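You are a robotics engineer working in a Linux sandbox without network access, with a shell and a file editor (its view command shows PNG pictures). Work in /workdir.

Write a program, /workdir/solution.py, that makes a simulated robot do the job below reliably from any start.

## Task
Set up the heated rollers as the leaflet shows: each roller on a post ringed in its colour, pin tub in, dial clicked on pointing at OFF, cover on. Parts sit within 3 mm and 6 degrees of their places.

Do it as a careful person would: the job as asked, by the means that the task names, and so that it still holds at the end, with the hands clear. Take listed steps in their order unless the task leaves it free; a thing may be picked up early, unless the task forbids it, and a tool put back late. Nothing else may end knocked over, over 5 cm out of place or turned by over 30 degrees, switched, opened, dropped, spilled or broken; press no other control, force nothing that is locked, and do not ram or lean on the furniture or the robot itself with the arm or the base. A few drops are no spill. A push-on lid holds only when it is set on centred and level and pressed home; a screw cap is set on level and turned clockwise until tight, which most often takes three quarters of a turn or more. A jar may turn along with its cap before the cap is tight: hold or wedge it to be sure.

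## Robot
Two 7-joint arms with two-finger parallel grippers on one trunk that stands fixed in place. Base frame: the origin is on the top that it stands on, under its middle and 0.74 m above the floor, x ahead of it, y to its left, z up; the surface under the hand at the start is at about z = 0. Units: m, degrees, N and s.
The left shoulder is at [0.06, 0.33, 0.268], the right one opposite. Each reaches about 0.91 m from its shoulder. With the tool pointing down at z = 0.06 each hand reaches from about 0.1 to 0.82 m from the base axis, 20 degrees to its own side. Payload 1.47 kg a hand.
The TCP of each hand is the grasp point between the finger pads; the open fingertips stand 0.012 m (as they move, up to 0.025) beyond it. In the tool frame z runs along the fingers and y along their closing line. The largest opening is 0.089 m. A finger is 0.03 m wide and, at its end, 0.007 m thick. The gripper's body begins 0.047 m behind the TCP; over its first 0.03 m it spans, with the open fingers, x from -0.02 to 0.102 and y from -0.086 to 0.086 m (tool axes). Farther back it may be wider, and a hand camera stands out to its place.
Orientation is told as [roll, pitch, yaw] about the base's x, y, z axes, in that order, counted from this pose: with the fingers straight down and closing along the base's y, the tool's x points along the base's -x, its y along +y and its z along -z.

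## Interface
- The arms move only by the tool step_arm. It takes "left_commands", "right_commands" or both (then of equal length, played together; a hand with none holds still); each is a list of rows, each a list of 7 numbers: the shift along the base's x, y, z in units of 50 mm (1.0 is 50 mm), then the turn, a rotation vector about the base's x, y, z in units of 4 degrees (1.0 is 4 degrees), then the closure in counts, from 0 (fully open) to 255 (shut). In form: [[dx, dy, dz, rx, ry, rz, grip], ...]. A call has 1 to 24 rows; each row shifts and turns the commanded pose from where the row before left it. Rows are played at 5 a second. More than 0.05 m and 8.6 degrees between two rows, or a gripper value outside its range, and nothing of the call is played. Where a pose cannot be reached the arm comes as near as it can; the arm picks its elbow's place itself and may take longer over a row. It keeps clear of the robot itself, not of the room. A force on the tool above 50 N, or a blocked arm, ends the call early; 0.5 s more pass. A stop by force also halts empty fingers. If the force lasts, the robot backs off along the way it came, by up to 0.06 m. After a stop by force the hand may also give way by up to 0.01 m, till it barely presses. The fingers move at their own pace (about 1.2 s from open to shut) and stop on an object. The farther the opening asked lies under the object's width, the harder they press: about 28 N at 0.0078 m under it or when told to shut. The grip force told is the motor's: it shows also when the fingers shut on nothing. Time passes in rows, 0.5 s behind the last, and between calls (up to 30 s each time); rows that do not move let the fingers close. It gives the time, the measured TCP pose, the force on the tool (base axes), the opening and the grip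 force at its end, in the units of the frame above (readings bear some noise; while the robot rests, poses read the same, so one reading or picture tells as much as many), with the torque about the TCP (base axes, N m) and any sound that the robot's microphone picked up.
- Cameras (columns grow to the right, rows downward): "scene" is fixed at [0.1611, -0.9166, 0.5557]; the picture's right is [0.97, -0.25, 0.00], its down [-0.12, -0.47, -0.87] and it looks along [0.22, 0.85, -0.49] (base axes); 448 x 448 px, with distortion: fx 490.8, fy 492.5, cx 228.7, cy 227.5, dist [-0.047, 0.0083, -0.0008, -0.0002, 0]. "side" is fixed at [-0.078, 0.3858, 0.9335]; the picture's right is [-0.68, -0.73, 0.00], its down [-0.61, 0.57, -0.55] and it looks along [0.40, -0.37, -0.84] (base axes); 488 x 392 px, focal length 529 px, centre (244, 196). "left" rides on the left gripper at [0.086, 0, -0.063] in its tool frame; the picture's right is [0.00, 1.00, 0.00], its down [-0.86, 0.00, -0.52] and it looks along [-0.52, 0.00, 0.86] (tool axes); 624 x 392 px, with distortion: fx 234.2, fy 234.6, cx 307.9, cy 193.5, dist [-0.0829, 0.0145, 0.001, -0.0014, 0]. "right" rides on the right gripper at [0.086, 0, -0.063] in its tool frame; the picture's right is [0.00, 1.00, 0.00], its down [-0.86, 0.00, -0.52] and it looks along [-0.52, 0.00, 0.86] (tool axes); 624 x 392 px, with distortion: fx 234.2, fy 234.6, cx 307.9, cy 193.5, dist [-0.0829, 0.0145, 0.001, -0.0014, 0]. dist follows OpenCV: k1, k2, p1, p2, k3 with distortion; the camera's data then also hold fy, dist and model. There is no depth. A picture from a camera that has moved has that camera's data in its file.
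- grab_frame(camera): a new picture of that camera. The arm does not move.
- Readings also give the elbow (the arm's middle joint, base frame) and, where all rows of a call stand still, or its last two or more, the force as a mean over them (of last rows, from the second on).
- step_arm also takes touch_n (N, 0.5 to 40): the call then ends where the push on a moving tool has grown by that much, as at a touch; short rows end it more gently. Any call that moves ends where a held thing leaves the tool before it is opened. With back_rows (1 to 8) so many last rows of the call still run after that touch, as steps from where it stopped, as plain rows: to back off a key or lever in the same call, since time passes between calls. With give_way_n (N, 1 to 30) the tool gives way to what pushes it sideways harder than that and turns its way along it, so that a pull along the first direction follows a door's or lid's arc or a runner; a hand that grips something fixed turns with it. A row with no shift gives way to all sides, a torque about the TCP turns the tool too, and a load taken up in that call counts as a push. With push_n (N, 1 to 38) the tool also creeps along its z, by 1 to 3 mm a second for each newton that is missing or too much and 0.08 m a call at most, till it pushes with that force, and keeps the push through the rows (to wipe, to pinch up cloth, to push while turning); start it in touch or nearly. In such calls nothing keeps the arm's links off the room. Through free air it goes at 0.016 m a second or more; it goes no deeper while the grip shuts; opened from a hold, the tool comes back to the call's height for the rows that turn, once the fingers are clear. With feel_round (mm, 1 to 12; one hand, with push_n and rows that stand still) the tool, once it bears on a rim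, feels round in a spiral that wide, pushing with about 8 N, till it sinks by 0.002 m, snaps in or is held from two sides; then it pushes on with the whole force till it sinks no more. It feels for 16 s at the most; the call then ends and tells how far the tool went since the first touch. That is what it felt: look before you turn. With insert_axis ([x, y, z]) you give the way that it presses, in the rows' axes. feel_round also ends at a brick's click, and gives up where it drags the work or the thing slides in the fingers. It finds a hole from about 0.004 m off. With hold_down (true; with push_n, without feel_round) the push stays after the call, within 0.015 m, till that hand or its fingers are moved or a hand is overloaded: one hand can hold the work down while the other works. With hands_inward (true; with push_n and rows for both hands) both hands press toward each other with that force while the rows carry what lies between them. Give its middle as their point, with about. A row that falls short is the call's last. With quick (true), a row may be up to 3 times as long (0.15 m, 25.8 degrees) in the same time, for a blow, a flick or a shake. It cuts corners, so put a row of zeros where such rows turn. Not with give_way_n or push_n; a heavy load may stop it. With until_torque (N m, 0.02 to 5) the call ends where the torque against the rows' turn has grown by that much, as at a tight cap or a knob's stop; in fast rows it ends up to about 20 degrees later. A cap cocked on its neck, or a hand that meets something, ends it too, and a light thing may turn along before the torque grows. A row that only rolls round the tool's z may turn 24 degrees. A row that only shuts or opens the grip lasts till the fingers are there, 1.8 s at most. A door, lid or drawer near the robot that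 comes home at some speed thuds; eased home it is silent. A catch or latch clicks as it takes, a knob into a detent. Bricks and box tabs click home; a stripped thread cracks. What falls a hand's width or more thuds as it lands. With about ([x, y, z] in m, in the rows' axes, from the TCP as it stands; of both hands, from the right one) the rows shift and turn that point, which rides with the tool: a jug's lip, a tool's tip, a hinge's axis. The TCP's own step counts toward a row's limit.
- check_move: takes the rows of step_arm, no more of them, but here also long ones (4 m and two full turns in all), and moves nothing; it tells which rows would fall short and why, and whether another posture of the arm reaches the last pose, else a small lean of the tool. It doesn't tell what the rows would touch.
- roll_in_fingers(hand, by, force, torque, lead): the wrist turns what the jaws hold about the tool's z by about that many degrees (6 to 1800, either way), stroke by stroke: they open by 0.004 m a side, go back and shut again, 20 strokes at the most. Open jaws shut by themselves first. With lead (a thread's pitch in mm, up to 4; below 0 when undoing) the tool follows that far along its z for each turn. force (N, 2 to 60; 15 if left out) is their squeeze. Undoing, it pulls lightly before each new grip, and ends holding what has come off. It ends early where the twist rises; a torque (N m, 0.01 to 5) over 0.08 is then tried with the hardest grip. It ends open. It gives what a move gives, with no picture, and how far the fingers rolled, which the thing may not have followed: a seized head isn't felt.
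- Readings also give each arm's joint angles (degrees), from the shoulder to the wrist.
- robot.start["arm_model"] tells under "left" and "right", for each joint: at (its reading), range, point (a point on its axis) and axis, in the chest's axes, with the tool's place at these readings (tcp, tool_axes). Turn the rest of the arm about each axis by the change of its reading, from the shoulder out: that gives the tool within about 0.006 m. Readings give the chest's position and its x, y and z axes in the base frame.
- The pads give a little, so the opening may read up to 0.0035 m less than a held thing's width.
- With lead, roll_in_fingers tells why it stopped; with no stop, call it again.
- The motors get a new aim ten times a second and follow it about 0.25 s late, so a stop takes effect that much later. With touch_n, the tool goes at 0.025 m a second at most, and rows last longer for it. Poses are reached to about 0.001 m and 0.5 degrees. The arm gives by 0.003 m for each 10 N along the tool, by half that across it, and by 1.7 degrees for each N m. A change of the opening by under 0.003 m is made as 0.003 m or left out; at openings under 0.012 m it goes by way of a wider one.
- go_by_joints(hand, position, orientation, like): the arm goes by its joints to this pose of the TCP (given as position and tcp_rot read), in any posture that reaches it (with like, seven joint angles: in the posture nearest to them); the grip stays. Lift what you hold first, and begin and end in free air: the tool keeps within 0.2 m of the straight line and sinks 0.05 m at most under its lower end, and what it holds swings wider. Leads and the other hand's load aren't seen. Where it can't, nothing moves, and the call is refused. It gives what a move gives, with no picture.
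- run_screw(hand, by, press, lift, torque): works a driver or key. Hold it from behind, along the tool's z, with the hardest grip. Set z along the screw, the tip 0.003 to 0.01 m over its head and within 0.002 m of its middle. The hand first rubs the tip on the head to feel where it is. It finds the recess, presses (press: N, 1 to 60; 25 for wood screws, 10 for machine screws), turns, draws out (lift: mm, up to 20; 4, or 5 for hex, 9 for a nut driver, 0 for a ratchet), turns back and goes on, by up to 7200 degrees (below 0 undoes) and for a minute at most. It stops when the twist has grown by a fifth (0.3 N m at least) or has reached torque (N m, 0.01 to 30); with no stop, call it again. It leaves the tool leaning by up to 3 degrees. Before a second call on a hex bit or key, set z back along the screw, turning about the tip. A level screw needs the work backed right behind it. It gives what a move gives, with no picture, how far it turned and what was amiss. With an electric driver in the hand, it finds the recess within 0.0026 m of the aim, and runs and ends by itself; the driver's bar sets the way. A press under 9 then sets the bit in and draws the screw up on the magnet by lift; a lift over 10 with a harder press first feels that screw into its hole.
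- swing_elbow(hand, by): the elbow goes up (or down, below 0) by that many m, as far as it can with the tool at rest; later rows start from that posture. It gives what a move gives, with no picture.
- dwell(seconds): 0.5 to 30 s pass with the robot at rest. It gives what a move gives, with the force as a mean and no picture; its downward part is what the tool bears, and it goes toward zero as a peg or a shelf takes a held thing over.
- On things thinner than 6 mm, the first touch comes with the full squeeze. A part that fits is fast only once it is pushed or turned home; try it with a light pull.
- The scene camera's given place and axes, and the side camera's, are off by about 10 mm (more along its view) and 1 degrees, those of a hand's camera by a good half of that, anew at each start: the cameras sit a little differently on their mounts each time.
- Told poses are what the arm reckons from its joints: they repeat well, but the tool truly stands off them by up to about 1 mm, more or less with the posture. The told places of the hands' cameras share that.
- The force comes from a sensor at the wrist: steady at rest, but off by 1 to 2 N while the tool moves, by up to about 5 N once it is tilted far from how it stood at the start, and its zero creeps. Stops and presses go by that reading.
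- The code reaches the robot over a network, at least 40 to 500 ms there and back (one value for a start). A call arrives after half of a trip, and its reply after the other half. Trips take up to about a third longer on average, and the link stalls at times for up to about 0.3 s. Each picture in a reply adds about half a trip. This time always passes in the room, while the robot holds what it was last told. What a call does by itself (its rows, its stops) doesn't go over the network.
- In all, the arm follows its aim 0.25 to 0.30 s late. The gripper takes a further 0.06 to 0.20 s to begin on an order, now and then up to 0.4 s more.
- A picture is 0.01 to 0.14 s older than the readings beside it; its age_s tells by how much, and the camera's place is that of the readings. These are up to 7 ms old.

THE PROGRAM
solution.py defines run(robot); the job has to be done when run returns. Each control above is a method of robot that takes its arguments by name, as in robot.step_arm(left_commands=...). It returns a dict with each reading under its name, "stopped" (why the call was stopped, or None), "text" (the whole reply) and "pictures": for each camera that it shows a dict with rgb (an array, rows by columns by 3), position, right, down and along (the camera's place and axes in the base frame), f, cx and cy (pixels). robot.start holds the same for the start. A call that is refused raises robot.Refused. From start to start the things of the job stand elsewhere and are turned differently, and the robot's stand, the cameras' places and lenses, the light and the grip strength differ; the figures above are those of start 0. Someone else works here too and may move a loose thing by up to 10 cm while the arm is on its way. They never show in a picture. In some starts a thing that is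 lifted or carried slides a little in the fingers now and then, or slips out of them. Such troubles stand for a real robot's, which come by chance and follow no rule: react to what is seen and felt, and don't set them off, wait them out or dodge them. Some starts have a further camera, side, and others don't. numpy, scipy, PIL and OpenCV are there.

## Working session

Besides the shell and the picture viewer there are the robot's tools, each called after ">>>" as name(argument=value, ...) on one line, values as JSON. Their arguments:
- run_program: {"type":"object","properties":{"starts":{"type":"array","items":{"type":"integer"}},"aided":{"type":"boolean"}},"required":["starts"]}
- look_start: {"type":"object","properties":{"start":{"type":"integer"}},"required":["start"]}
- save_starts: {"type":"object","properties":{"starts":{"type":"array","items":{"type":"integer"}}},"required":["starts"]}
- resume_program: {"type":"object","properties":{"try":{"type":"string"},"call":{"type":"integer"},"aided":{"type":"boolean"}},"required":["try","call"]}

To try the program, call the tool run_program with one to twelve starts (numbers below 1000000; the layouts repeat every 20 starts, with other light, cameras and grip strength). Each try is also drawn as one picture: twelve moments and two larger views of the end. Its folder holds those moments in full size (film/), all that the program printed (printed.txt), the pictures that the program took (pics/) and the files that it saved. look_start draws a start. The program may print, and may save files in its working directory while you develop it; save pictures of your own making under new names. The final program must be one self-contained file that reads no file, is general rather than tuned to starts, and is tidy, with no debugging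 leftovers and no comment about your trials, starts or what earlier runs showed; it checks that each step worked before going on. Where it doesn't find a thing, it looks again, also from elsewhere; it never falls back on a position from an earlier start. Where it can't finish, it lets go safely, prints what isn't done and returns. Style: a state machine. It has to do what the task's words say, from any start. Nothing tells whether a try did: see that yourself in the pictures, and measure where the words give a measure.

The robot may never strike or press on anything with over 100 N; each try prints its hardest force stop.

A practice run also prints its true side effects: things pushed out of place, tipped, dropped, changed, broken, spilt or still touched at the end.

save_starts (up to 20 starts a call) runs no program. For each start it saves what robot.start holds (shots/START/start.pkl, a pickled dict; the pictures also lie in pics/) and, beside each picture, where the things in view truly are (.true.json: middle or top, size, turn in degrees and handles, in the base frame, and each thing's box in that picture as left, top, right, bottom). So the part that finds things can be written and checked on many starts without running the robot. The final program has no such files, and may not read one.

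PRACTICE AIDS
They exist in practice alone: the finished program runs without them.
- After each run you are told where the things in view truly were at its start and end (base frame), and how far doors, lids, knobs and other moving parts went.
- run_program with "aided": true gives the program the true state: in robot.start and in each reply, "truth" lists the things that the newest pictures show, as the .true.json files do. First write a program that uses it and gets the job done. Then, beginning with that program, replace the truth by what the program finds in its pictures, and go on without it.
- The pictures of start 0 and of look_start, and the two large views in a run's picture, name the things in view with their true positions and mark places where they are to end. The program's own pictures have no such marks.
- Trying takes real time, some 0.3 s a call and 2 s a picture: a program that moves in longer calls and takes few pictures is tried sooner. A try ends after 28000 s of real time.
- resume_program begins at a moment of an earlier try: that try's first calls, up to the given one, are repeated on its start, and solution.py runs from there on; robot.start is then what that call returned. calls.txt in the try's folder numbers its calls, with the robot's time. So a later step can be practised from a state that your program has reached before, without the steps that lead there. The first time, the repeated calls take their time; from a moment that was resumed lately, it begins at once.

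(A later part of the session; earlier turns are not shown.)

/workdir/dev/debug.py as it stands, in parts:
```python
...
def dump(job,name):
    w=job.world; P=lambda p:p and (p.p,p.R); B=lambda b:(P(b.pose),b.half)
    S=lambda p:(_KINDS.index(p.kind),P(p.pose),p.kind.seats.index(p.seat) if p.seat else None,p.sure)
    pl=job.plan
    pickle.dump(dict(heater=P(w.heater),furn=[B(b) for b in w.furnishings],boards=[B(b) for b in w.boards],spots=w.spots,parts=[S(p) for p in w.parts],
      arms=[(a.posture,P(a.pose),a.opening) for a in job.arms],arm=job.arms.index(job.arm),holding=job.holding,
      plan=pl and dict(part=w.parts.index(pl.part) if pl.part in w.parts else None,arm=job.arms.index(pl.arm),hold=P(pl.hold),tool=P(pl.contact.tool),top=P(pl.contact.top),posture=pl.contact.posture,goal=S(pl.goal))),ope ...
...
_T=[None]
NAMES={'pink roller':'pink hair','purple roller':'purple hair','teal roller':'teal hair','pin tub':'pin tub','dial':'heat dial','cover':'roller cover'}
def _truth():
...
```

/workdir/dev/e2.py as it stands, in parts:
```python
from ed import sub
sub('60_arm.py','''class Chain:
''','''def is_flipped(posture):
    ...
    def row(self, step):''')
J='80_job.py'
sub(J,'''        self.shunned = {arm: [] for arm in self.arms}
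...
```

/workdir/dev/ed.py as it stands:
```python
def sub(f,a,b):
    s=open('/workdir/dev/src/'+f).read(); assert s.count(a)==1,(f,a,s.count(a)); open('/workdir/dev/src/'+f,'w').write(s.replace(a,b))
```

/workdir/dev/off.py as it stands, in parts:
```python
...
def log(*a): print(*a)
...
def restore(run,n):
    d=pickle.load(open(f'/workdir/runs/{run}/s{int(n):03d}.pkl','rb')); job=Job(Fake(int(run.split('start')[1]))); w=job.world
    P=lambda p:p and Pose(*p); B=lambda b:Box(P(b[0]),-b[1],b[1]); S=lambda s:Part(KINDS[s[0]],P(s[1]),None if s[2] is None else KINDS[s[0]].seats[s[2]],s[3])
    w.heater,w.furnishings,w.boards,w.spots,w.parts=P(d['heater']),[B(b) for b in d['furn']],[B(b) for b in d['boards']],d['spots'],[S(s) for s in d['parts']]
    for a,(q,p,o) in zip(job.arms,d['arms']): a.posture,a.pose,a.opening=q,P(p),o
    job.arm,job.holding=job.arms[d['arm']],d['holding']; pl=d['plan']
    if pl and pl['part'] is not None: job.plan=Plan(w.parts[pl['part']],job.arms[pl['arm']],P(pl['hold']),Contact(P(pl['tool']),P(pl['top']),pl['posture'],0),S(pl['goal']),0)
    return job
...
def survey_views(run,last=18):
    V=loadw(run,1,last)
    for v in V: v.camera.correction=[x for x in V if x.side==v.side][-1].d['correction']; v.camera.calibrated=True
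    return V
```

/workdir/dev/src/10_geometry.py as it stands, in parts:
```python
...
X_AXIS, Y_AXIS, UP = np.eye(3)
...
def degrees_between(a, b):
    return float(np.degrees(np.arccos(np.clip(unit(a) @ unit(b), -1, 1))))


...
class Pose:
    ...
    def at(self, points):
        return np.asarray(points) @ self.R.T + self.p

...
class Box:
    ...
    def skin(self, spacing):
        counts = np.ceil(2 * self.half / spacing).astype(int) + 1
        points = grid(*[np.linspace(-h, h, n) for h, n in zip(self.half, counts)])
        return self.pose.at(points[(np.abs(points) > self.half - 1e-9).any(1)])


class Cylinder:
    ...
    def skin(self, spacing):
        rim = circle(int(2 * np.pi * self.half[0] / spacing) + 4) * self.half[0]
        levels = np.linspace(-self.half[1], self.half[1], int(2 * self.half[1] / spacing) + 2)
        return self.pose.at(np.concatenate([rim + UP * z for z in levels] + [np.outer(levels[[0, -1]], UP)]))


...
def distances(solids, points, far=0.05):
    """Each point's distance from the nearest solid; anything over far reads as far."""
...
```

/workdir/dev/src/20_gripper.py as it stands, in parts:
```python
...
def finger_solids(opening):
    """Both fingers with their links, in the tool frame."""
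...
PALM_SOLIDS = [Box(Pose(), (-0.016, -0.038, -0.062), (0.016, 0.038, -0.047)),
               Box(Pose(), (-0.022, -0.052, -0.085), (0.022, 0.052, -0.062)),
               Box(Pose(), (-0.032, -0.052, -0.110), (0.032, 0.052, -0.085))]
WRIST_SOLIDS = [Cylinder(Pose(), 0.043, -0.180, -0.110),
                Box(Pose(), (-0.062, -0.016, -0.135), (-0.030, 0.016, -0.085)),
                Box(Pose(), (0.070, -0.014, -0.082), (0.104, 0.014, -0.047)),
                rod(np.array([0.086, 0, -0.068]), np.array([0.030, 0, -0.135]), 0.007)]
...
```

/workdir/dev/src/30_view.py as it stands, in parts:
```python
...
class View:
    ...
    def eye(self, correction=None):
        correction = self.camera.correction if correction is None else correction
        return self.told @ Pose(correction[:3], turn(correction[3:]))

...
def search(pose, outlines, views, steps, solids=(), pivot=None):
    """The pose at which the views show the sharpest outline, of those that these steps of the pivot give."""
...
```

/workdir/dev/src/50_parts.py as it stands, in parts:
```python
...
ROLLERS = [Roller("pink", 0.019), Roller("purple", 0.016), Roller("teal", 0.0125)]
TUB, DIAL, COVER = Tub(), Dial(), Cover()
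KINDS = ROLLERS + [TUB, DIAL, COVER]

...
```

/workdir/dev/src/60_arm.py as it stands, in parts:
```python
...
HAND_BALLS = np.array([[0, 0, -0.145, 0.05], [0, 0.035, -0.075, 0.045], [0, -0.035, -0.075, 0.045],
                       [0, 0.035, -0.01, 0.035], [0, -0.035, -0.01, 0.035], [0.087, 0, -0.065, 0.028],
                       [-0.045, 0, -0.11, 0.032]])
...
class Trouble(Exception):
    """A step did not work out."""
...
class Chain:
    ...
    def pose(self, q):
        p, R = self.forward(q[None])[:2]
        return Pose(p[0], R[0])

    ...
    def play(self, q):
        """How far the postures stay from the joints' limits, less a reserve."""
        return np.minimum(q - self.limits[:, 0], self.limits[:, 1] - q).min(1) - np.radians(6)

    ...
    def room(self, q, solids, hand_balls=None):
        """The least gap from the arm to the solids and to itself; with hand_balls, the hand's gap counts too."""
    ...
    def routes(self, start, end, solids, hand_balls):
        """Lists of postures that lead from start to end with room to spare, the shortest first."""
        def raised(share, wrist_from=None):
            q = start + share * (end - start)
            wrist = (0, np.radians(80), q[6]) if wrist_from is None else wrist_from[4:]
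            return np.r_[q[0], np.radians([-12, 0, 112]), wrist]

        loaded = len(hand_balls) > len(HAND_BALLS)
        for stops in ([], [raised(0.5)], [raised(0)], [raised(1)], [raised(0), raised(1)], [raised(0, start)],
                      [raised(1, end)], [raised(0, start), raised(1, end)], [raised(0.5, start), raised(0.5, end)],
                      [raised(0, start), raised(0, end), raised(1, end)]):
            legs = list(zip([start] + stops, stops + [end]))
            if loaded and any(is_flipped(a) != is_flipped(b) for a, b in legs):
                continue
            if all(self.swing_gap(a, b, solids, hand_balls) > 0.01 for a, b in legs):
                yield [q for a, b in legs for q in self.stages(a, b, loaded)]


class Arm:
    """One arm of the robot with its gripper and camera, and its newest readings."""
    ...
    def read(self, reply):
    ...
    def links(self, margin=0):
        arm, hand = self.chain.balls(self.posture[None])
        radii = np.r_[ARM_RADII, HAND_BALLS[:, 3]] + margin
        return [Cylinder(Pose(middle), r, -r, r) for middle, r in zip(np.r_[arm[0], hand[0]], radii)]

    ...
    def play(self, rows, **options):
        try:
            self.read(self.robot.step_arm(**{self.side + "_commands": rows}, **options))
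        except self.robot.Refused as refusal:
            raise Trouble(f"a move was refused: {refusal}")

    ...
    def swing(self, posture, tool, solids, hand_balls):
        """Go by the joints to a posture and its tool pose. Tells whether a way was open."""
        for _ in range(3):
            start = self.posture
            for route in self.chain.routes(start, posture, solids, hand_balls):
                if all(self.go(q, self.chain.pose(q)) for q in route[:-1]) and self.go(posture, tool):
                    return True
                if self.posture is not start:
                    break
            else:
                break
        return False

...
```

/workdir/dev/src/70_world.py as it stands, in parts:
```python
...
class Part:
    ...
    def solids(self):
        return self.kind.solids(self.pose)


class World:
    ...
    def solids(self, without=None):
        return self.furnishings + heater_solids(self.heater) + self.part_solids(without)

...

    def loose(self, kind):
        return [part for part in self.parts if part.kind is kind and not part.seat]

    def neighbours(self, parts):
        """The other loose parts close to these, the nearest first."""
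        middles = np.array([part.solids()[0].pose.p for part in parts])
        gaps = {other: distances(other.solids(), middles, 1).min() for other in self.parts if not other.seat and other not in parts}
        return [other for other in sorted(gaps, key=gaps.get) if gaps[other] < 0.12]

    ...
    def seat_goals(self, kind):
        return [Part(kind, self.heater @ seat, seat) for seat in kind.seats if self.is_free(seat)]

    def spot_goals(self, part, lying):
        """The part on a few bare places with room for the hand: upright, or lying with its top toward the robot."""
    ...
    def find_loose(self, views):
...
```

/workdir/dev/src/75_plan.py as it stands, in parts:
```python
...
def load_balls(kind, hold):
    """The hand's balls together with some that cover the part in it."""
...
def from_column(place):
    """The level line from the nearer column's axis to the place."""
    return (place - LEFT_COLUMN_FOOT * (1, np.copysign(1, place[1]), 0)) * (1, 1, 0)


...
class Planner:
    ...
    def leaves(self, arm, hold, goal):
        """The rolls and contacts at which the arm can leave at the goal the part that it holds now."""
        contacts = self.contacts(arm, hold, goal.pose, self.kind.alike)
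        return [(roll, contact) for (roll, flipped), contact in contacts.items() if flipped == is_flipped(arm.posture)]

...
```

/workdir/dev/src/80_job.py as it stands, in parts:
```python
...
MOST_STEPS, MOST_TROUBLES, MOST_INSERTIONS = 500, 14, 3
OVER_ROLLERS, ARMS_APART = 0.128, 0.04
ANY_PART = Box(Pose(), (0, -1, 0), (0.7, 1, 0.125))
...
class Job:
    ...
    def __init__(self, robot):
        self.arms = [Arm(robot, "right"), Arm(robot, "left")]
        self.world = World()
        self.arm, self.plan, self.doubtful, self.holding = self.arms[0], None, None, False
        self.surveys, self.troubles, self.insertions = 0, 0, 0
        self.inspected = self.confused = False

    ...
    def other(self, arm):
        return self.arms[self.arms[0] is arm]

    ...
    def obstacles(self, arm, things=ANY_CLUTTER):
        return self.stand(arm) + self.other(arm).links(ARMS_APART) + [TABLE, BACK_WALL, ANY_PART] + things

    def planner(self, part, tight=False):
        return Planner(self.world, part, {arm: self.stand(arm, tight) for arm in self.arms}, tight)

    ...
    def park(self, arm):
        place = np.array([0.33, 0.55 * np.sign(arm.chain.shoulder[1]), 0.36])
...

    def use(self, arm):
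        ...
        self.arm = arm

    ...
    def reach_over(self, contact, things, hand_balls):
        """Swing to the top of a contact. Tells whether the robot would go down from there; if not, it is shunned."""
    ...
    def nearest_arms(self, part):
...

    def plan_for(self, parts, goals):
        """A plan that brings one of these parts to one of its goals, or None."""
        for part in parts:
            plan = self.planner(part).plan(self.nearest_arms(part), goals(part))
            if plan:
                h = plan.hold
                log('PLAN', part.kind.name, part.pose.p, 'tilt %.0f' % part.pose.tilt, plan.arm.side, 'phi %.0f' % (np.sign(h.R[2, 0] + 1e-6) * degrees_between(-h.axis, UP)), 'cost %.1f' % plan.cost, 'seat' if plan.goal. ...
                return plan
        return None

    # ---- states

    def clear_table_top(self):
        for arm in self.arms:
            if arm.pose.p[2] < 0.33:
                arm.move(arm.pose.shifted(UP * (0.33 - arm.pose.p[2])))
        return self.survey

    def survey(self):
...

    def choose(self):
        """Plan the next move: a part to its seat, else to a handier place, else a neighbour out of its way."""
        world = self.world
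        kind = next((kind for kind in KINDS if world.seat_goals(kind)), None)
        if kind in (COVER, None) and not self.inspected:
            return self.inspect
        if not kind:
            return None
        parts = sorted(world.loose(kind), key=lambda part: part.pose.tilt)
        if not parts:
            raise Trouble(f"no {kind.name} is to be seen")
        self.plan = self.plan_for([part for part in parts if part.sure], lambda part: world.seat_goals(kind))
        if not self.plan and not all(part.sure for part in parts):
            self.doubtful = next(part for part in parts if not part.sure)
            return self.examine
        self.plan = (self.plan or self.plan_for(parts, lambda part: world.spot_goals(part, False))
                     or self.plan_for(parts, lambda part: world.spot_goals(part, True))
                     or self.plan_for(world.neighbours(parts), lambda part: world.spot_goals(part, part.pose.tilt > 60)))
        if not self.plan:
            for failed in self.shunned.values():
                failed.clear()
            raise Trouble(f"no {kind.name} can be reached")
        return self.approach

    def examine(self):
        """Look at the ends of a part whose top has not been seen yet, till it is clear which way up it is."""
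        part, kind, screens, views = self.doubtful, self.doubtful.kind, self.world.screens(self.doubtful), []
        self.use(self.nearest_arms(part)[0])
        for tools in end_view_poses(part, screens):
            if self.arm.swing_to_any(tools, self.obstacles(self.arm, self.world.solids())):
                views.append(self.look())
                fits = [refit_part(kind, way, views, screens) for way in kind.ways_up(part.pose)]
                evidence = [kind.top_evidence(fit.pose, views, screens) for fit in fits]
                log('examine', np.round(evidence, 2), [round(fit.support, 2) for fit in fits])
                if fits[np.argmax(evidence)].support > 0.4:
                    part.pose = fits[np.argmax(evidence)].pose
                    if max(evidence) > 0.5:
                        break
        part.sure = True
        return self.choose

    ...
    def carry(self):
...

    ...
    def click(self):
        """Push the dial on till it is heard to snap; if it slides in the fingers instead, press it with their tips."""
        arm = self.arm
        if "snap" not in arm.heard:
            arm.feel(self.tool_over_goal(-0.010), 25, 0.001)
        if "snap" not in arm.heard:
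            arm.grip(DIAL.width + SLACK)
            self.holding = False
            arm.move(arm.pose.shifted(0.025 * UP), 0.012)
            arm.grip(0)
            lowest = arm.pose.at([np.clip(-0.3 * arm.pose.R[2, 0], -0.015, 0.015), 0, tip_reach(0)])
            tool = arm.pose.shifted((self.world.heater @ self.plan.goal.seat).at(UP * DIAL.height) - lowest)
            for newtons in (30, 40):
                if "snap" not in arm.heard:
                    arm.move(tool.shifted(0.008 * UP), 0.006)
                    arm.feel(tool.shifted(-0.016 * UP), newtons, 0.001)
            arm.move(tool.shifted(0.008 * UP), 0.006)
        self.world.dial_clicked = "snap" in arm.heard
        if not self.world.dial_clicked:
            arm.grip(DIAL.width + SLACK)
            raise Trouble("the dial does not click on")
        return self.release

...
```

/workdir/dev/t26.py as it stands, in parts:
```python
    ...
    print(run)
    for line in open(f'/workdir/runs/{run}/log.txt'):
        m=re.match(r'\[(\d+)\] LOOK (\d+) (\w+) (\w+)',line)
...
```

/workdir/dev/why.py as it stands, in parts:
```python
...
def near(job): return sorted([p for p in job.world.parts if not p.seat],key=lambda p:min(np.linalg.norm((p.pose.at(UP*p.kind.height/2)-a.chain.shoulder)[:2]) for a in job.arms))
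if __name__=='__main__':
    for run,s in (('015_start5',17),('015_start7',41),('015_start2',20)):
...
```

```bash
cd /workdir/dev; cat > e3.py <<'E'
from ed import sub
J='80_job.py'; s=open('src/'+J).read()
a=s.index('    def plan_for(self'); b=s.index('    # ---- states')
s=s[:a]+'''    def plan_for(self, part, most_cost, to_seat=True, to_spot=False, tight=False):
        """The cheapest plan for the part, or None. Putting it on a spot costs extra, and more each time."""
        world, best, extra = self.world, None, 2 * (1 + self.detours)
        choices = [(world.seat_goals(part.kind), 0)] if to_seat else []
        if to_spot:
            choices += [(world.spot_goals(part, False), extra), (world.spot_goals(part, part.pose.tilt > 45), 2 * extra)]
        for goals, surcharge in choices:
            plan = self.planner(part, tight).plan(self.nearest_arms(part), goals, most_cost - surcharge)
            if plan:
                best, most_cost = plan, plan.cost + surcharge
        if best: log('PLAN', part.kind.name, part.pose.p, 'tilt %.0f' % part.pose.tilt, best.arm.side, 'phi %.0f' % (np.sign(best.hold.R[2, 0] + 1e-6) * degrees_between(-best.hold.axis, UP)), 'cost %.1f' % best.cost, 'seat' if best.goal.seat else (best.goal.pose.p, round(best.goal.pose.tilt)), 'TIGHT' * tight, np.degrees(best.contact.posture).round())
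        return best

'''+s[b:]
a=s.index('    def choose(self'); b=s.index('    def examine(self')
s=s[:a]+'''    def choose(self):
        """Take the first of the parts now due that is easy to bring to its seat."""
        due = self.world.due_kinds()
        if due in ([], [COVER]) and not self.inspected:
            return self.inspect
        if not due:
            return None
        for part in self.world.loose(due):
            if not part.sure:
                self.doubtful = part
                return self.examine
            self.plan = self.plan_for(part, EASY_COST)
            if self.plan:
                return self.approach
        return self.choose_harder

    def choose_harder(self):
        """Allow awkward holds and a handier place on the way; then a squeeze past a column; then moving a neighbour."""
        due = self.world.due_kinds()
        parts = self.world.loose(due)
        if not parts:
            raise Trouble(f"no {due[0].name} is to be seen")
        for arm in self.arms:
            self.park(arm)
        plans = chain((self.plan_for(part, MOST_COST, True, True, tight) for tight in (False, True) for part in parts),
                      (self.plan_for(part, MOST_COST, False, True) for part in self.world.neighbours(parts)))
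        self.plan = next(filter(None, plans), None)
        if not self.plan:
            for arm in self.arms:
                arm.failures.clear()
            raise Trouble(f"no {parts[0].kind.name} can be reached")
        return self.approach

'''+s[b:]
open('src/'+J,'w').write(s)
sub(J,'self.surveys, self.troubles, self.insertions = 0, 0, 0','self.surveys = self.troubles = self.insertions = self.detours = 0')
sub(J,'OVER_ROLLERS, ARMS','EASY_COST, MOST_COST = 7, 20\nOVER_ROLLERS, ARMS')
sub(J,'''        self.holding = False
        part.seat, part.pose''','''        self.holding, self.detours = False, 0 if goal.seat else self.detours + 1
        part.seat, part.pose''')
sub('70_world.py','''    def loose(self, kind):
        return [part for part in self.parts if part.kind is kind and not part.seat]
''','''    def due_kinds(self):
        """The kinds that are still wanted for the leaflet's first unfinished step."""
        return next(filter(None, ([kind for kind in step if self.seat_goals(kind)] for step in STEPS)), [])

    def loose(self, kinds):
        parts = [part for part in self.parts if part.kind in kinds and not part.seat]
        return sorted(parts, key=lambda part: (kinds.index(part.kind), part.pose.tilt))
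''')
sub('70_world.py','distances(other.solids(), middles, 1).min() for other in self.parts if not other.seat and other not in parts}','distances(other.solids(), middles, 0.2).min() for other in self.loose(KINDS) if other not in parts}')
sub('50_parts.py','KINDS = ROLLERS + [TUB, DIAL, COVER]','STEPS = [ROLLERS, [TUB], [DIAL], [COVER]]\nKINDS = list(chain(*STEPS))')
E
python e3.py; cat > sim.py <<'E'
from off import *
import re
NAMES={'pink roller':'pink hair','purple roller':'purple hair','teal roller':'teal hair','pin tub':'pin tub','dial':'heat dial','cover':'roller cover'}
def first_world(run):
    for line in open(f'/workdir/runs/{run}/log.txt'):
        m=re.search(r'STATE choose s(\d+)',line)
        if m: return restore(run,m[1])
def swing(self,posture,tool,solids,balls):
    for r in self.chain.routes(self.posture,posture,solids,balls):
        self.posture,self.pose=posture,tool; return True
    return False
Arm.swing=swing; Arm.can_move=lambda s,*g:True
_S=np.concatenate([s.skin(0.005) for s in finger_solids(0.040)+PALM_SOLIDS+WRIST_SOLIDS])
def can_reach(self,tool):
    P=tool.at(_S); P=P[P[:,2]<0.16]; d=np.array([from_column(p) for p in P]); a=np.abs(np.degrees(np.arctan2(d[:,1],d[:,0])))
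    can_reach.n+=1
    return (np.linalg.norm(d,axis=1)>np.interp(a,[40,80],[0.079,0.0675])).all()
can_reach.n=0
Arm.can_reach=can_reach
def simulate(job,verbose=False):
    global log
    out=[]; log=lambda *a: out.append(' '.join(map(str,a)))
    for p in job.world.parts: p.sure=True
    job.world.dial_clicked=True; t0=time.time()
    for k in range(60):
        job.inspected=True
        try:
            st=job.choose()
            if st is None: break
            if st==job.choose_harder: job.choose_harder()
            pl=job.plan; job.use(pl.arm)
            if not job.reach_over(pl.contact,job.world.solids(),HAND_BALLS): continue
            job.carry()
        except Trouble as t:
            out.append('TROUBLE %s'%t); break
        pl.part.seat,pl.part.pose=pl.goal.seat,pl.goal.pose; job.detours=0 if pl.goal.seat else job.detours+1
    print('  %d plans %.0fs oracle %d'%(sum('PLAN' in x for x in out),time.time()-t0,can_reach.n),flush=True); can_reach.n=0
    for i,x in enumerate(out):
        c=re.search(r'cost ([\d.]+)',x)
        if verbose or not c or float(c[1])>4.5 or 'seat' not in x: print('   ',i,re.sub(r' +',' ',x.replace('PLAN ','').replace(' roller',''))[:170],flush=True)
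if __name__=='__main__':
    for run in sys.argv[1:]:
        print(run); simulate(first_world(run))
E
export OMP_NUM_THREADS=1; (python sim.py 015_start2 015_start5 010_start16 012_start0 015_start1 > o1.txt 2>&1 &  python sim.py 015_start3 015_start7 015_start4 012_start13 012_start17 > o2.txt 2>&1; wait); cat o1.txt o2.txt
```

```text
015_start2
PLAN pink roller [0.422  0.3499 0.008 ] tilt 0 left phi 0 cost 0.5 seat  [ -3. -20.   0. 138.   0.  62. -56.]
PLAN pink roller [0.3582 0.1912 0.0081] tilt 0 left phi 0 cost 0.5 seat  [ 25. -28.   0. 144.   0.  64. -22.]
PLAN purple roller [0.4372 0.2831 0.008 ] tilt 0 left phi 0 cost 0.5 seat  [  7. -17.   0. 135.   0.  62. -97.]
PLAN purple roller [0.2943 0.3291 0.008 ] tilt 0 left phi 15 cost 1.4 seat  [  -9.  -37.   -0.  149.    9.   81. -146.]
PLAN purple roller [0.4223 0.1522 0.008 ] tilt 0 left phi 0 cost 0.4 seat  [  26.  -12.   -0.  131.    0.   62. -123.]
PLAN purple roller [0.2189 0.1472 0.016 ] tilt 90 left phi -45 cost 6.2 seat  [146. -59. -30. 167. -54. 106. 143.]
PLAN teal roller [0.4223 0.2182 0.0081] tilt 0 left phi 0 cost 0.7 seat  [ 17. -17.   0. 135.   0.  62.  74.]
PLAN teal roller [0.3714 0.1383 0.008 ] tilt 0 left phi 0 cost 0.5 seat  [ 32. -20.   0. 137.   0.  63.  53.]
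PLAN teal roller [0.3253 0.2622 0.0081] tilt 0 left phi 0 cost 1.0 seat  [ 14. -40.   0. 152.   0.  68.  33.]
PLAN teal roller [0.3192 0.3818 0.0075] tilt 11 right phi 45 cost 4.4 seat  [ 73.  37.  -7.  77.  28.  37. -40.]
PLAN pink roller [0.2206 0.3859 0.0191] tilt 90 left phi 90 cost 7.5 (array([0.424, 0.24 , 0.027]), 90)  [ -66.  -24.   35.  143. -164.  -59.  -60.]
PLAN pink roller [0.424 0.24  0.027] tilt 90 right phi 75 cost 4.9 seat  [  65.   31.    2.   83.  -17.   61. -106.]
PLAN pin tub [ 0.2339 -0.2781  0.008 ] tilt 0 right phi 15 cost 2.1 seat  [-10. -42.  22. 152.  11.  83. 164.]
PLAN dial [ 0.2589 -0.4174  0.0079] tilt 0 right phi 15 cost 5.5 seat  [ -57.  -26.    9.  150. -157.  -53.   96.]
PLAN cover [ 0.3929 -0.3933  0.008 ] tilt 0 right phi 0 cost 0.6 seat  [-11. -27.   0. 136.   0.  71.  80.]
  0 plans 36s oracle 0
015_start5
PLAN pink roller [0.4211 0.2992 0.0081] tilt 0 left phi 0 cost 0.5 seat  [  5. -20.  -0. 138.   0.  63. -56.]
PLAN pink roller [0.3735 0.1636 0.0081] tilt 0 left phi 0 cost 0.4 seat  [ 28. -22.  -0. 139.   0.  63.  11.]
PLAN purple roller [0.2456 0.2462 0.0081] tilt 0 left phi 15 cost 1.9 seat  [ 31. -41.   0. 153.  -5.  82. 160.]
PLAN purple roller [0.136  0.15   0.0002] tilt 0 left phi 15 cost 2.0 seat  [ 72. -42.  -2. 153.  -9.  82. 154.]
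PLAN purple roller [0.4558 0.2312 0.016 ] tilt 90 left phi 75 cost 4.1 seat  [ 11.  14.  -0. 104.   3.  76.  10.]
PLAN purple roller [0.4564 0.1151 0.016 ] tilt 90 right phi -75 cost 6.9 seat  [  41.   48.   -0.   53.   10.   91. -140.]
SHUN
SHUN
  0 plans 17s oracle 0
    0 TROUBLE there is no way to carry the purple
010_start16
PLAN pink roller [ 0.1941 -0.2304  0.008 ] tilt 0 right phi 30 cost 2.5 seat  [ 57. -36.  -3. 150. -21.  90. 144.]
PLAN purple roller [ 0.1711 -0.4027  0.0079] tilt 0 right phi 30 cost 2.5 seat  [ -9. -27.   2. 143.  -9.  92. 161.]
PLAN teal roller [0.2099 0.45   0.008 ] tilt 0 left phi 30 cost 2.4 seat  [-18. -31.   1. 146. -14.  91. 152.]
PLAN teal roller [0.3406 0.4551 0.008 ] tilt 0 left phi 0 cost 0.8 seat  [-24. -32.   0. 147.   0.  66. -71.]
PLAN teal roller [0.291  0.3176 0.008 ] tilt 0 left phi 15 cost 1.6 seat  [ 12. -37.   0. 149.  -8.  82. 149.]
  0 plans 25s oracle 0
    0 TROUBLE no pink is to be seen
012_start0
PLAN pink roller [0.2906 0.3611 0.008 ] tilt 0 left phi 15 cost 1.6 seat  [  2. -38.   0. 149.  -9.  81. 143.]
PLAN pink roller [0.4213 0.3502 0.0079] tilt 0 left phi 0 cost 0.5 seat  [ -3. -21.  -0. 138.   0.  63. 139.]
PLAN pink roller [0.3137 0.2167 0.008 ] tilt 0 left phi 0 cost 0.8 seat  [ 24. -39.   0. 151.   0.  68. 126.]
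PLAN purple roller [0.2339 0.2874 0.008 ] tilt 0 left phi 15 cost 2.2 seat  [-12. -44.  22. 150.   9.  86. 155.]
PLAN purple roller [0.4421 0.2765 0.008 ] tilt 0 left phi 0 cost 0.5 seat  [  8. -16.  -0. 134.   0.  62. 113.]
PLAN purple roller [0.2331 0.1618 0.008 ] tilt 0 left phi 15 cost 1.3 seat  [ 51. -34.   0. 147.  -7.  81. 152.]
PLAN purple roller [0.4604 0.1735 0.0119] tilt 50 right phi -45 cost 4.7 seat  [  45.   35.   -1.   71.   13.   71. -150.]
PLAN teal roller [0.3394 0.2846 0.008 ] tilt 0 left phi 0 cost 1.0 seat  [  9. -38.   0. 150.   0.  68.  91.]
PLAN teal roller [0.3504 0.3246 0.008 ] tilt 0 left phi 0 cost 0.7 seat  [  1. -36.   0. 149.  -0.  67.  61.]
PLAN teal roller [0.4026 0.1899 0.008 ] tilt 0 left phi 0 cost 0.5 seat  [ 22. -19.  -0. 136.   0.  62.  39.]
PLAN teal roller [0.3398 0.1529 0.008 ] tilt 0 left phi 0 cost 0.5 seat  [ 32. -27.  -0. 143.   0.  64.  35.]
PLAN pin tub [ 0.2451 -0.3303  0.008 ] tilt 0 right phi 15 cost 2.5 seat  [-23. -43.  22. 152.  10.  83. 157.]
PLAN dial [ 0.2714 -0.435   0.0079] tilt 0 right phi 0 cost 5.5 seat  [  15.  -59.  -37.  161.  -32.   75. -163.]
PLAN cover [ 0.3991 -0.4008  0.0079] tilt 0 right phi 0 cost 0.2 seat  [ -12.  -25.   -0.  134.    0.   71. -102.]
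  0 plans 21s oracle 0
015_start1
PLAN pink roller [0.421  0.3504 0.0078] tilt 0 left phi 0 cost 0.4 seat  [ -3. -21.  -0. 138.   0.  63. -29.]
PLAN pink roller [0.2841 0.36   0.0079] tilt 0 left phi 15 cost 1.7 seat  [  1. -39.   0. 149.  -8.  82. 149.]
PLAN pink roller [0.3111 0.2262 0.0079] tilt 0 left phi 0 cost 1.0 seat  [ 22. -41.  -0. 152.   0.  69. 105.]
PLAN purple roller [0.4291 0.2566 0.0079] tilt 0 left phi 0 cost 0.5 seat  [ 11. -18.  -0. 136.   0.  62.  31.]
PLAN purple roller [0.4032 0.1316 0.0079] tilt 0 left phi 0 cost 0.4 seat  [ 30. -14.  -0. 132.   0.  62.  58.]
PLAN purple roller [0.2572 0.2841 0.0079] tilt 0 right phi 0 cost 1.6 seat  [72. 38. -0. 65.  0. 78. 41.]
PLAN purple roller [0.2385 0.1762 0.0079] tilt 0 right phi 0 cost 0.4 seat  [ 71.  13.   0. 101.  -0.  66. -27.]
PLAN teal roller [0.4192 0.1976 0.0079] tilt 0 left phi 0 cost 0.7 seat  [ 20. -16.  -0. 134.   0.  62. 142.]
PLAN teal roller [0.359  0.3463 0.0078] tilt 0 left phi 0 cost 0.7 seat  [ -3. -34.  -0. 148.   0.  66. 138.]
PLAN teal roller [0.3751 0.2652 0.0078] tilt 0 left phi 0 cost 0.5 seat  [ 12. -29.  -0. 145.   0.  65. 114.]
PLAN teal roller [0.3204 0.1263 0.0079] tilt 42 left phi -30 cost 3.6 seat  [ 48. -16.   0. 132.  -9.  73. 139.]
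PLAN pin tub [ 0.2434 -0.3314  0.008 ] tilt 0 right phi 15 cost 2.0 seat  [-24. -43.  22. 152.  10.  83. 159.]
PLAN dial [ 0.2649 -0.4465  0.008 ] tilt 0 right phi 0 cost 4.3 seat  [  12.  -60.  -37.  161.  -32.   75. -160.]
PLAN cover [ 0.3973 -0.401   0.008 ] tilt 0 right phi 0 cost 0.1 seat  [-12. -26.  -0. 135.   0.  71.  78.]
  0 plans 14s oracle 0
015_start3
PLAN pink roller [0.4218 0.2504 0.008 ] tilt 0 left phi 0 cost 1.2 seat  [ 12. -19.   0. 137.   0.  62. -54.]
PLAN pink roller [0.3616 0.1443 0.0079] tilt 0 left phi 0 cost 0.5 seat  [ 32. -22.   0. 139.   0.  63.  30.]
PLAN purple roller [0.4218 0.1847 0.0079] tilt 0 left phi 0 cost 0.6 seat  [ 22. -14.  -0. 135.   0.  59. -48.]
PLAN purple roller [0.2579 0.1842 0.008 ] tilt 0 left phi 15 cost 1.5 seat  [  27.  -36.   -0.  148.   10.   79. -141.]
PLAN purple roller [0.3866 0.0514 0.0079] tilt 0 left phi 0 cost 0.4 seat  [  40.   -7.   -0.  125.    0.   62. -130.]
PLAN purple roller [0.2608 0.0713 0.008 ] tilt 0 left phi 0 cost 0.4 seat  [  52.  -28.   -0.  144.    0.   64. -149.]
PLAN teal roller [0.4116 0.1376 0.0079] tilt 0 left phi 0 cost 0.5 seat  [  29.  -13.   -0.  131.    0.   62. -139.]
PLAN teal roller [0.3478 0.2084 0.0079] tilt 0 left phi 0 cost 0.5 seat  [  23.  -31.    0.  146.    0.   65. -135.]
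PLAN teal roller [0.3298 0.2611 0.0079] tilt 0 left phi 30 cost 2.1 seat  [ 33. -21.   1. 139. -21.  84. 139.]
PLAN teal roller [0.3198 0.0504 0.008 ] tilt 0 right phi 30 cost 2.7 seat  [ 66.  18.   0.  97. -19.  89. 145.]
PLAN pink roller [0.2114 0.25   0.019 ] tilt 90 left phi 105 cost 3.5 (array([0.424, 0.18 , 0.027]), 90)  [  35.  -33.   -2.  151.   -6.   83. -146.]
PLAN pink roller [0.424 0.18  0.027] tilt 90 left phi 60 cost 3.7 seat  [  37.  -39.   -8.  166.  -39.   32. -120.]
PLAN pin tub [ 0.2426 -0.4556  0.008 ] tilt 0 right phi 15 cost 1.2 seat  [-27. -38.   0. 152.  -7.  79. 154.]
PLAN dial [ 0.2668 -0.5578  0.008 ] tilt 0 right phi 0 cost 1.2 seat  [-48. -29.   0. 152.   0.  57. 126.]
PLAN cover [ 0.3985 -0.4995  0.008 ] tilt 0 right phi 0 cost 0.6 seat  [-27. -19.  -0. 129.   0.  70.  64.]
  0 plans 40s oracle 0
015_start7
PLAN pink roller [0.2732 0.4356 0.008 ] tilt 0 left phi 15 cost 1.7 seat  [  -6.  -38.  -23.  147.   -5.   81. -144.]
PLAN pink roller [0.4221 0.4507 0.008 ] tilt 0 left phi 0 cost 0.5 seat  [ -18.  -17.   -0.  135.    0.   62. -124.]
PLAN pink roller [0.3399 0.3187 0.008 ] tilt 0 left phi 0 cost 0.8 seat  [   2.  -39.   -0.  151.    0.   68. -101.]
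PLAN purple roller [0.4291 0.3957 0.008 ] tilt 0 left phi 0 cost 1.0 seat  [ -10.  -18.   -0.  136.    0.   62. -105.]
PLAN purple roller [0.427  0.2307 0.0079] tilt 0 left phi 0 cost 0.4 seat  [  15.  -17.   -0.  135.    0.   62. -117.]
PLAN purple roller [0.2583 0.3844 0.008 ] tilt 0 left phi 15 cost 1.6 seat  [ -23.  -42.   -0.  151.    6.   84. -156.]
PLAN teal roller [0.3402 0.4506 0.008 ] tilt 0 left phi 0 cost 1.3 seat  [-23. -32.  -0. 149.   0.  63. -85.]
PLAN teal roller [0.3501 0.3887 0.008 ] tilt 0 left phi 0 cost 0.9 seat  [-12. -34.  -0. 151.   0.  64. -48.]
PLAN teal roller [0.3982 0.3337 0.008 ] tilt 0 left phi 0 cost 0.7 seat  [ -1. -25.  -0. 144.   0.  61. -31.]
PLAN teal roller [0.3461 0.2736 0.008 ] tilt 0 right phi 0 cost 1.2 seat  [ 65.  44.  -0.  53.  -0.  82. -88.]
PLAN purple roller [ 0.1255  0.2515 -0.    ] tilt 0 right phi -15 cost 4.1 seat TIGHT [ 35.  17.  38. 104.  -1.  51. 142.]
PLAN pin tub [ 0.2166 -0.1856  0.0078] tilt 21 right phi 30 cost 2.0 seat  [  58.  -36.    1.  150.   -8.   85. -159.]
PLAN dial [ 0.2597 -0.3635  0.0079] tilt 0 right phi 15 cost 5.5 seat  [  38.  -50.  -39.  154.  -25.   86. -160.]
PLAN cover [ 0.3986 -0.3001  0.008 ] tilt 0 right phi 0 cost 0.2 seat  [  5. -27.  -0. 135.   0.  71.  95.]
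  0 plans 50s oracle 136
015_start4
PLAN pink roller [0.3215 0.1835 0.0079] tilt 0 left phi 0 cost 0.9 seat  [ 29. -34.  -0. 148.   0.  66. -37.]
PLAN pink roller [0.4651 0.2926 0.0189] tilt 90 left phi 75 cost 3.3 seat  [  4.  14.  -0. 104.   1.  77.   4.]
PLAN purple roller [0.3917 0.2427 0.0079] tilt 0 left phi 0 cost 0.7 seat  [  15.  -24.   -0.  143.    0.   61. -152.]
PLAN purple roller [ 0.1663  0.091  -0.0001] tilt 0 right phi 0 cost 1.2 seat  [ 76.  -6.  -0. 124.   0.  62. -76.]
PLAN purple roller [0.4215 0.1032 0.0079] tilt 0 right phi 0 cost 0.5 seat  [  50.   18.   -0.   94.    0.   68. -146.]
PLAN purple roller [0.2574 0.2355 0.0079] tilt 0 left phi 15 cost 1.7 seat  [  16.  -41.   -0.  151.    8.   83. -148.]
PLAN teal roller [0.3236 0.3029 0.008 ] tilt 0 left phi 0 cost 1.3 seat  [   6.  -42.   -0.  155.    0.   67. -130.]
PLAN teal roller [0.3985 0.1793 0.0079] tilt 0 left phi 0 cost 0.7 seat  [  24.  -18.   -0.  138.    0.   60. -100.]
PLAN teal roller [0.3097 0.2537 0.008 ] tilt 0 left phi 15 cost 1.2 seat  [   8.  -32.   -0.  145.   10.   78. -142.]
PLAN teal roller [0.3553 0.0844 0.0079] tilt 0 right phi 15 cost 2.7 seat  [  50.   18.   -0.   96.   10.   78. -143.]
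PLAN pink roller [0.2226 0.286  0.019 ] tilt 90 left phi -120 cost 4.2 (array([0.424, 0.24 , 0.027]), 90)  [  8. -23.  -1. 146.   5.  87.  10.]
PLAN pink roller [0.424 0.24  0.027] tilt 90 right phi 60 cost 4.3 seat  [ 66.  30.   4.  89. -37.  56. -91.]
PLAN pin tub [ 0.2425 -0.3949  0.008 ] tilt 0 right phi 15 cost 1.7 seat  [   5.  -43.  -22.  152.  -10.   83. -158.]
PLAN dial [ 0.235  -0.5529  0.008 ] tilt 0 right phi 0 cost 2.1 seat  [-28. -38. -22. 156. -15.  61.  84.]
PLAN cover [ 0.3974 -0.4509  0.0081] tilt 0 right phi 0 cost 0.3 seat  [ -20.  -23.    0.  132.    0.   71. -110.]
  0 plans 38s oracle 0
012_start13
PLAN pink roller [0.2371 0.3647 0.0079] tilt 0 left phi 30 cost 2.4 seat  [ 13. -34.   1. 149. -18.  90. 146.]
PLAN pink roller [0.3909 0.3626 0.0079] tilt 0 left phi 0 cost 0.5 seat  [ -6. -27.   0. 143.   0.  64. -90.]
PLAN pink roller [0.3387 0.2177 0.0079] tilt 0 left phi 0 cost 0.5 seat  [  22.  -34.   -0.  148.    0.   66. -156.]
PLAN purple roller [0.4499 0.1605 0.0078] tilt 0 left phi 0 cost 0.9 seat  [  23.   -8.   -0.  126.    0.   62. -126.]
PLAN purple roller [ 0.1501  0.1422 -0.0001] tilt 0 left phi 15 cost 1.6 seat  [  56.  -42.   -0.  151.    7.   84. -154.]
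PLAN purple roller [0.2569 0.2836 0.0079] tilt 0 right phi 0 cost 1.5 seat  [72. 37. -0. 65.  0. 78. 43.]
PLAN purple roller [0.4057 0.2816 0.0078] tilt 0 left phi 0 cost 0.6 seat  [   8.  -23.   -0.  140.    0.   63. -144.]
PLAN teal roller [0.3139 0.3688 0.0079] tilt 0 left phi 0 cost 2.0 seat  [  -9.  -44.    0.  156.    0.   68. -121.]
PLAN teal roller [0.3738 0.1688 0.0079] tilt 0 left phi 0 cost 0.7 seat  [  27.  -22.   -0.  141.    0.   60. -108.]
PLAN teal roller [0.3159 0.2877 0.0079] tilt 0 right phi 0 cost 1.1 seat  [ 68.  45.  -0.  53.   0.  83. 143.]
PLAN teal roller [0.4626 0.2252 0.0124] tilt 90 left phi 90 cost 1.0 (array([0.424 , 0.24  , 0.0205]), 90)  [ 13.   1.  -0. 124.   0.  55.  15.]
PLAN teal roller [0.424  0.24   0.0205] tilt 90 right phi 75 cost 4.9 seat  [  65.   31.    2.   83.  -17.   61. -106.]
SHUN
PLAN pin tub [ 0.2347 -0.3639  0.0079] tilt 0 right phi 15 cost 2.2 seat  [  13.  -43.  -22.  152.  -10.   83. -157.]
PLAN dial [ 0.2709 -0.4561  0.0079] tilt 0 right phi 15 cost 5.9 seat  [ -88.  -27.   30.  147. -147.  -55.   94.]
PLAN cover [ 0.3978 -0.4025  0.008 ] tilt 0 right phi 0 cost 0.5 seat  [ -12.  -26.    0.  135.    0.   71. -102.]
  0 plans 36s oracle 0
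012_start17
PLAN pink roller [0.2576 0.451  0.008 ] tilt 0 left phi 15 cost 1.7 seat  [-21. -39.   0. 150. -10.  81. 141.]
PLAN pink roller [0.4215 0.4507 0.008 ] tilt 0 left phi 0 cost 0.5 seat  [-18. -17.  -0. 135.  -0.  62. 136.]
PLAN pink roller [0.3144 0.317  0.0079] tilt 0 left phi 0 cost 1.1 seat  [  3. -45.  -0. 154.   0.  71. 160.]
PLAN purple roller [0.4015 0.2297 0.0079] tilt 0 left phi 0 cost 0.5 seat  [ 16. -22.  -0. 139.   0.  63. 125.]
PLAN purple roller [0.2267 0.2988 0.0079] tilt 0 left phi 30 cost 2.0 seat  [ 30. -31.  -1. 146. -16.  91. 151.]
PLAN purple roller [0.2576 0.3848 0.0079] tilt 0 left phi 15 cost 1.5 seat  [ -8. -42.   0. 151.  -6.  85. 157.]
PLAN purple roller [0.4214 0.3848 0.0079] tilt 0 left phi 0 cost 0.5 seat  [ -9. -20.  -0. 137.   0.  62.  86.]
PLAN teal roller [0.3107 0.389  0.008 ] tilt 0 left phi 0 cost 1.5 seat  [-13. -44.  -0. 156.   0.  68.  83.]
PLAN teal roller [0.3656 0.4388 0.0079] tilt 0 left phi 0 cost 1.0 seat  [-20. -29.  -0. 144.   0.  64. 114.]
PLAN teal roller [0.4434 0.3227 0.0079] tilt 0 left phi 0 cost 0.5 seat  [  1. -16.  -0. 134.   0.  62. 129.]
PLAN teal roller [0.3394 0.2528 0.0079] tilt 0 left phi 0 cost 0.8 seat  [ 15. -36.  -0. 149.   0.  67. 157.]
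PLAN pin tub [ 0.2441 -0.2296  0.008 ] tilt 0 left phi 0 cost 0.3 seat  [ 72.  24.  -0.  89.  -0.  67. 104.]
PLAN dial [ 0.2473 -0.3798  0.0079] tilt 0 right phi 15 cost 3.2 seat  [-35. -42.  22. 155.   9.  79. 154.]
PLAN cover [ 0.398  -0.3007  0.008 ] tilt 0 right phi 0 cost 0.2 seat  [  5. -27.   0. 136.   0.  71.  95.]
  0 plans 15s oracle 0
```

```bash
cd /workdir/dev; sed -i 's/    global log$/    import off/; s/out=\[\]; log=lambda/out=[]; off.log=lambda/' sim.py; cat > t28.py <<'E'
from sim import *
job=first_world('015_start5'); simulate(job)
pl=job.plan; arm=pl.arm; arm.failures.clear(); k=pl.part.kind
print(np.degrees(arm.posture).round())
S=job.obstacles(arm,job.world.solids(pl.part)); B=load_balls(k,pl.hold)
for roll,c in job.planner(pl.part).leaves(arm,pl.hold,pl.goal):
    print(roll,c.cost,np.degrees(c.posture).round(),c.top.p)
    q=np.linspace(arm.posture,c.posture,12); print((arm.chain.room(q,S,B)*1000).round(), (arm.chain.room(q,[],B)*1000).round(),(arm.chain.room(q,job.other(arm).links(ARMS_APART),B)*1000).round())
E
OMP_NUM_THREADS=1 python t28.py
```

```text
  6 plans 18s oracle 0
    5 purple [0.4564 0.1151 0.016 ] tilt 90 right phi -75 cost 6.9 seat [ 41. 48. -0. 53. 10. 91. -140.]
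    6 SHUN
    7 SHUN
    8 TROUBLE there is no way to carry the purple
[  41.   48.   -0.   53.   10.   91. -140.]
13 1.2756523215797662 [134. -35.   3. 167. -50. 105. -38.] [ 0.1422 -0.1328  0.2433]
[ 25.  35.  43.  51.  26. -20. -64. -65. -58. -30.  34.  23.] [65. 65. 65. 65. 65. 65. 65. 65. 65. 65. 65. 65.] [ 65.  65.  65.  65.  44. -13. -17.  21.  65.  65.  65.  65.]
12 2.1869083987059392 [155. -24. -27. 156. -49. 114. -25.] [ 0.1422 -0.1288  0.2433]
[ 25.  29.  36.  44.  16. -18. -55. -64. -56. -62. -35.  23.] [65. 65. 65. 65. 65. 65. 65. 65. 65. 65. 65. 65.] [ 65.  65.  65.  65.  53.   0. -12.  -1.  41.  65.  65.  65.]
```

```bash
cd /workdir/dev; cat > e4.py <<'E'
from ed import sub
s=open('src/60_arm.py').read(); a=s.index('        loaded = len(hand_balls)'); b=s.index('            legs = list(zip(')
s=s[:a]+'''        loaded = len(hand_balls) > len(HAND_BALLS)
        usual = [[], [raised(0.5)], [raised(0)], [raised(1)], [raised(0), raised(1)], [raised(0, start)],
                 [raised(1, end)], [raised(0, start), raised(1, end)], [raised(0.5, start), raised(0.5, end)],
                 [raised(0, start), raised(0, end), raised(1, end)]]
        shares = np.random.default_rng(0).uniform(-0.1, 1.1, (60, 7))
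        others = start + shares * (end - start) - np.outer(np.linspace(0, 0.4, 60), np.eye(7)[1])
        for stops in usual + list(others[self.play(others) > 0, None].tolist()):
            stops = list(np.reshape(stops, (-1, 7)))
'''+s[b:]
s=s.replace('''        for stops in usual + list(others[self.play(others) > 0, None].tolist()):
            stops = list(np.reshape(stops, (-1, 7)))
''','''        for stops in usual + [[q] for q in others[self.play(others) > 0]]:
''')
open('src/60_arm.py','w').write(s)
sub('60_arm.py','for route in self.chain.routes(start, posture, solids, hand_balls):','for route in islice(self.chain.routes(start, posture, solids, hand_balls), 8):')
sub('80_job.py','EASY_COST, MOST_COST = 7, 20','EASY_COST, MOST_COST = 6, 20')
E
python e4.py; cat > t28.py <<'E'
from sim import *
job=first_world('010_start16'); V=survey_views('010_start16'); job.world.parts=[]; job.world.find_loose(V); dumpw=job.world
pickle.dump([(KINDS.index(p.kind),p.pose.p,p.pose.R) for p in job.world.parts],open('w16.pkl','wb'))
simulate(job)
E
export OMP_NUM_THREADS=1; python t28.py > o1.txt & python sim.py 015_start5 015_start2 ; wait; cat o1.txt
```

```text
015_start5
  16 plans 51s oracle 0
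    9 pink [0.2228 0.3178 0.0191] tilt 90 left phi -105 cost 7.9 (array([0.424, 0.24 , 0.027]), 90) [ 28. -4. -5. 135. 165. -67. -165.]
    11 purple [0.4564 0.1151 0.016 ] tilt 90 left phi 90 cost 1.7 (array([0.424, 0.15 , 0.024]), 90) [ 26. 6. -0. 117. 0. 57. 27.]
015_start2
  16 plans 64s oracle 0
    9 pink [0.2206 0.3859 0.0191] tilt 90 left phi 90 cost 7.5 (array([0.424, 0.24 , 0.027]), 90) [ -66. -24. 35. 143. -164. -59. -60.]
    10 pink [0.424 0.24 0.027] tilt 90 right phi 75 cost 4.7 seat [ 65. 31. 2. 83. -17. 61. -106.]
    11 purple [0.2189 0.1472 0.016 ] tilt 90 right phi 90 cost 1.3 (array([0.424, 0.18 , 0.024]), 90) [ 39. 8. 38. 117. -6. 57. -102.]
    14 dial [ 0.2589 -0.4174 0.0079] tilt 0 right phi 15 cost 5.8 seat [ -57. -26. 9. 150. -157. -53. 96.]
FOUND [('pink', [0.341, 0.455, 0.008], 0, np.True_), ('pink', [0.291, 0.318, 0.008], 0, np.True_), ('pink', [0.21, 0.45, 0.008], 0, np.True_), ('purp', [0.05, 0.245, -0.0], 0, np.True_), ('purp', [0.372, 0.251, 0.008], 0, np.True_), ('purp', [0.21, 0.384, 0.008], 0, np.True_), ('purp', [0.39, 0.374, 0.008], 0, np.True_), ('teal', [0.31, 0.233, 0.008], 0, np.True_), ('teal', [0.266, 0.449, 0.008], 0, np.True_), ('teal', [0.373, 0.317, 0.008], 0, np.True_), ('teal', [0.276, 0.399, 0.008], 0, np.True_), ('pin ', [0.194, -0.23, 0.008], 0, np.True_), ('dial', [0.171, -0.403, 0.008], 0, np.True_), ('cove', [0.347, -0.303, 0.008], 0, True)]
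  14 plans 56s oracle 41
    12 dial [ 0.1711 -0.4027 0.0079] tilt 0 right phi 15 cost 7.5 seat [ 25. -8. -30. 136. 167. -64. -25.]
```

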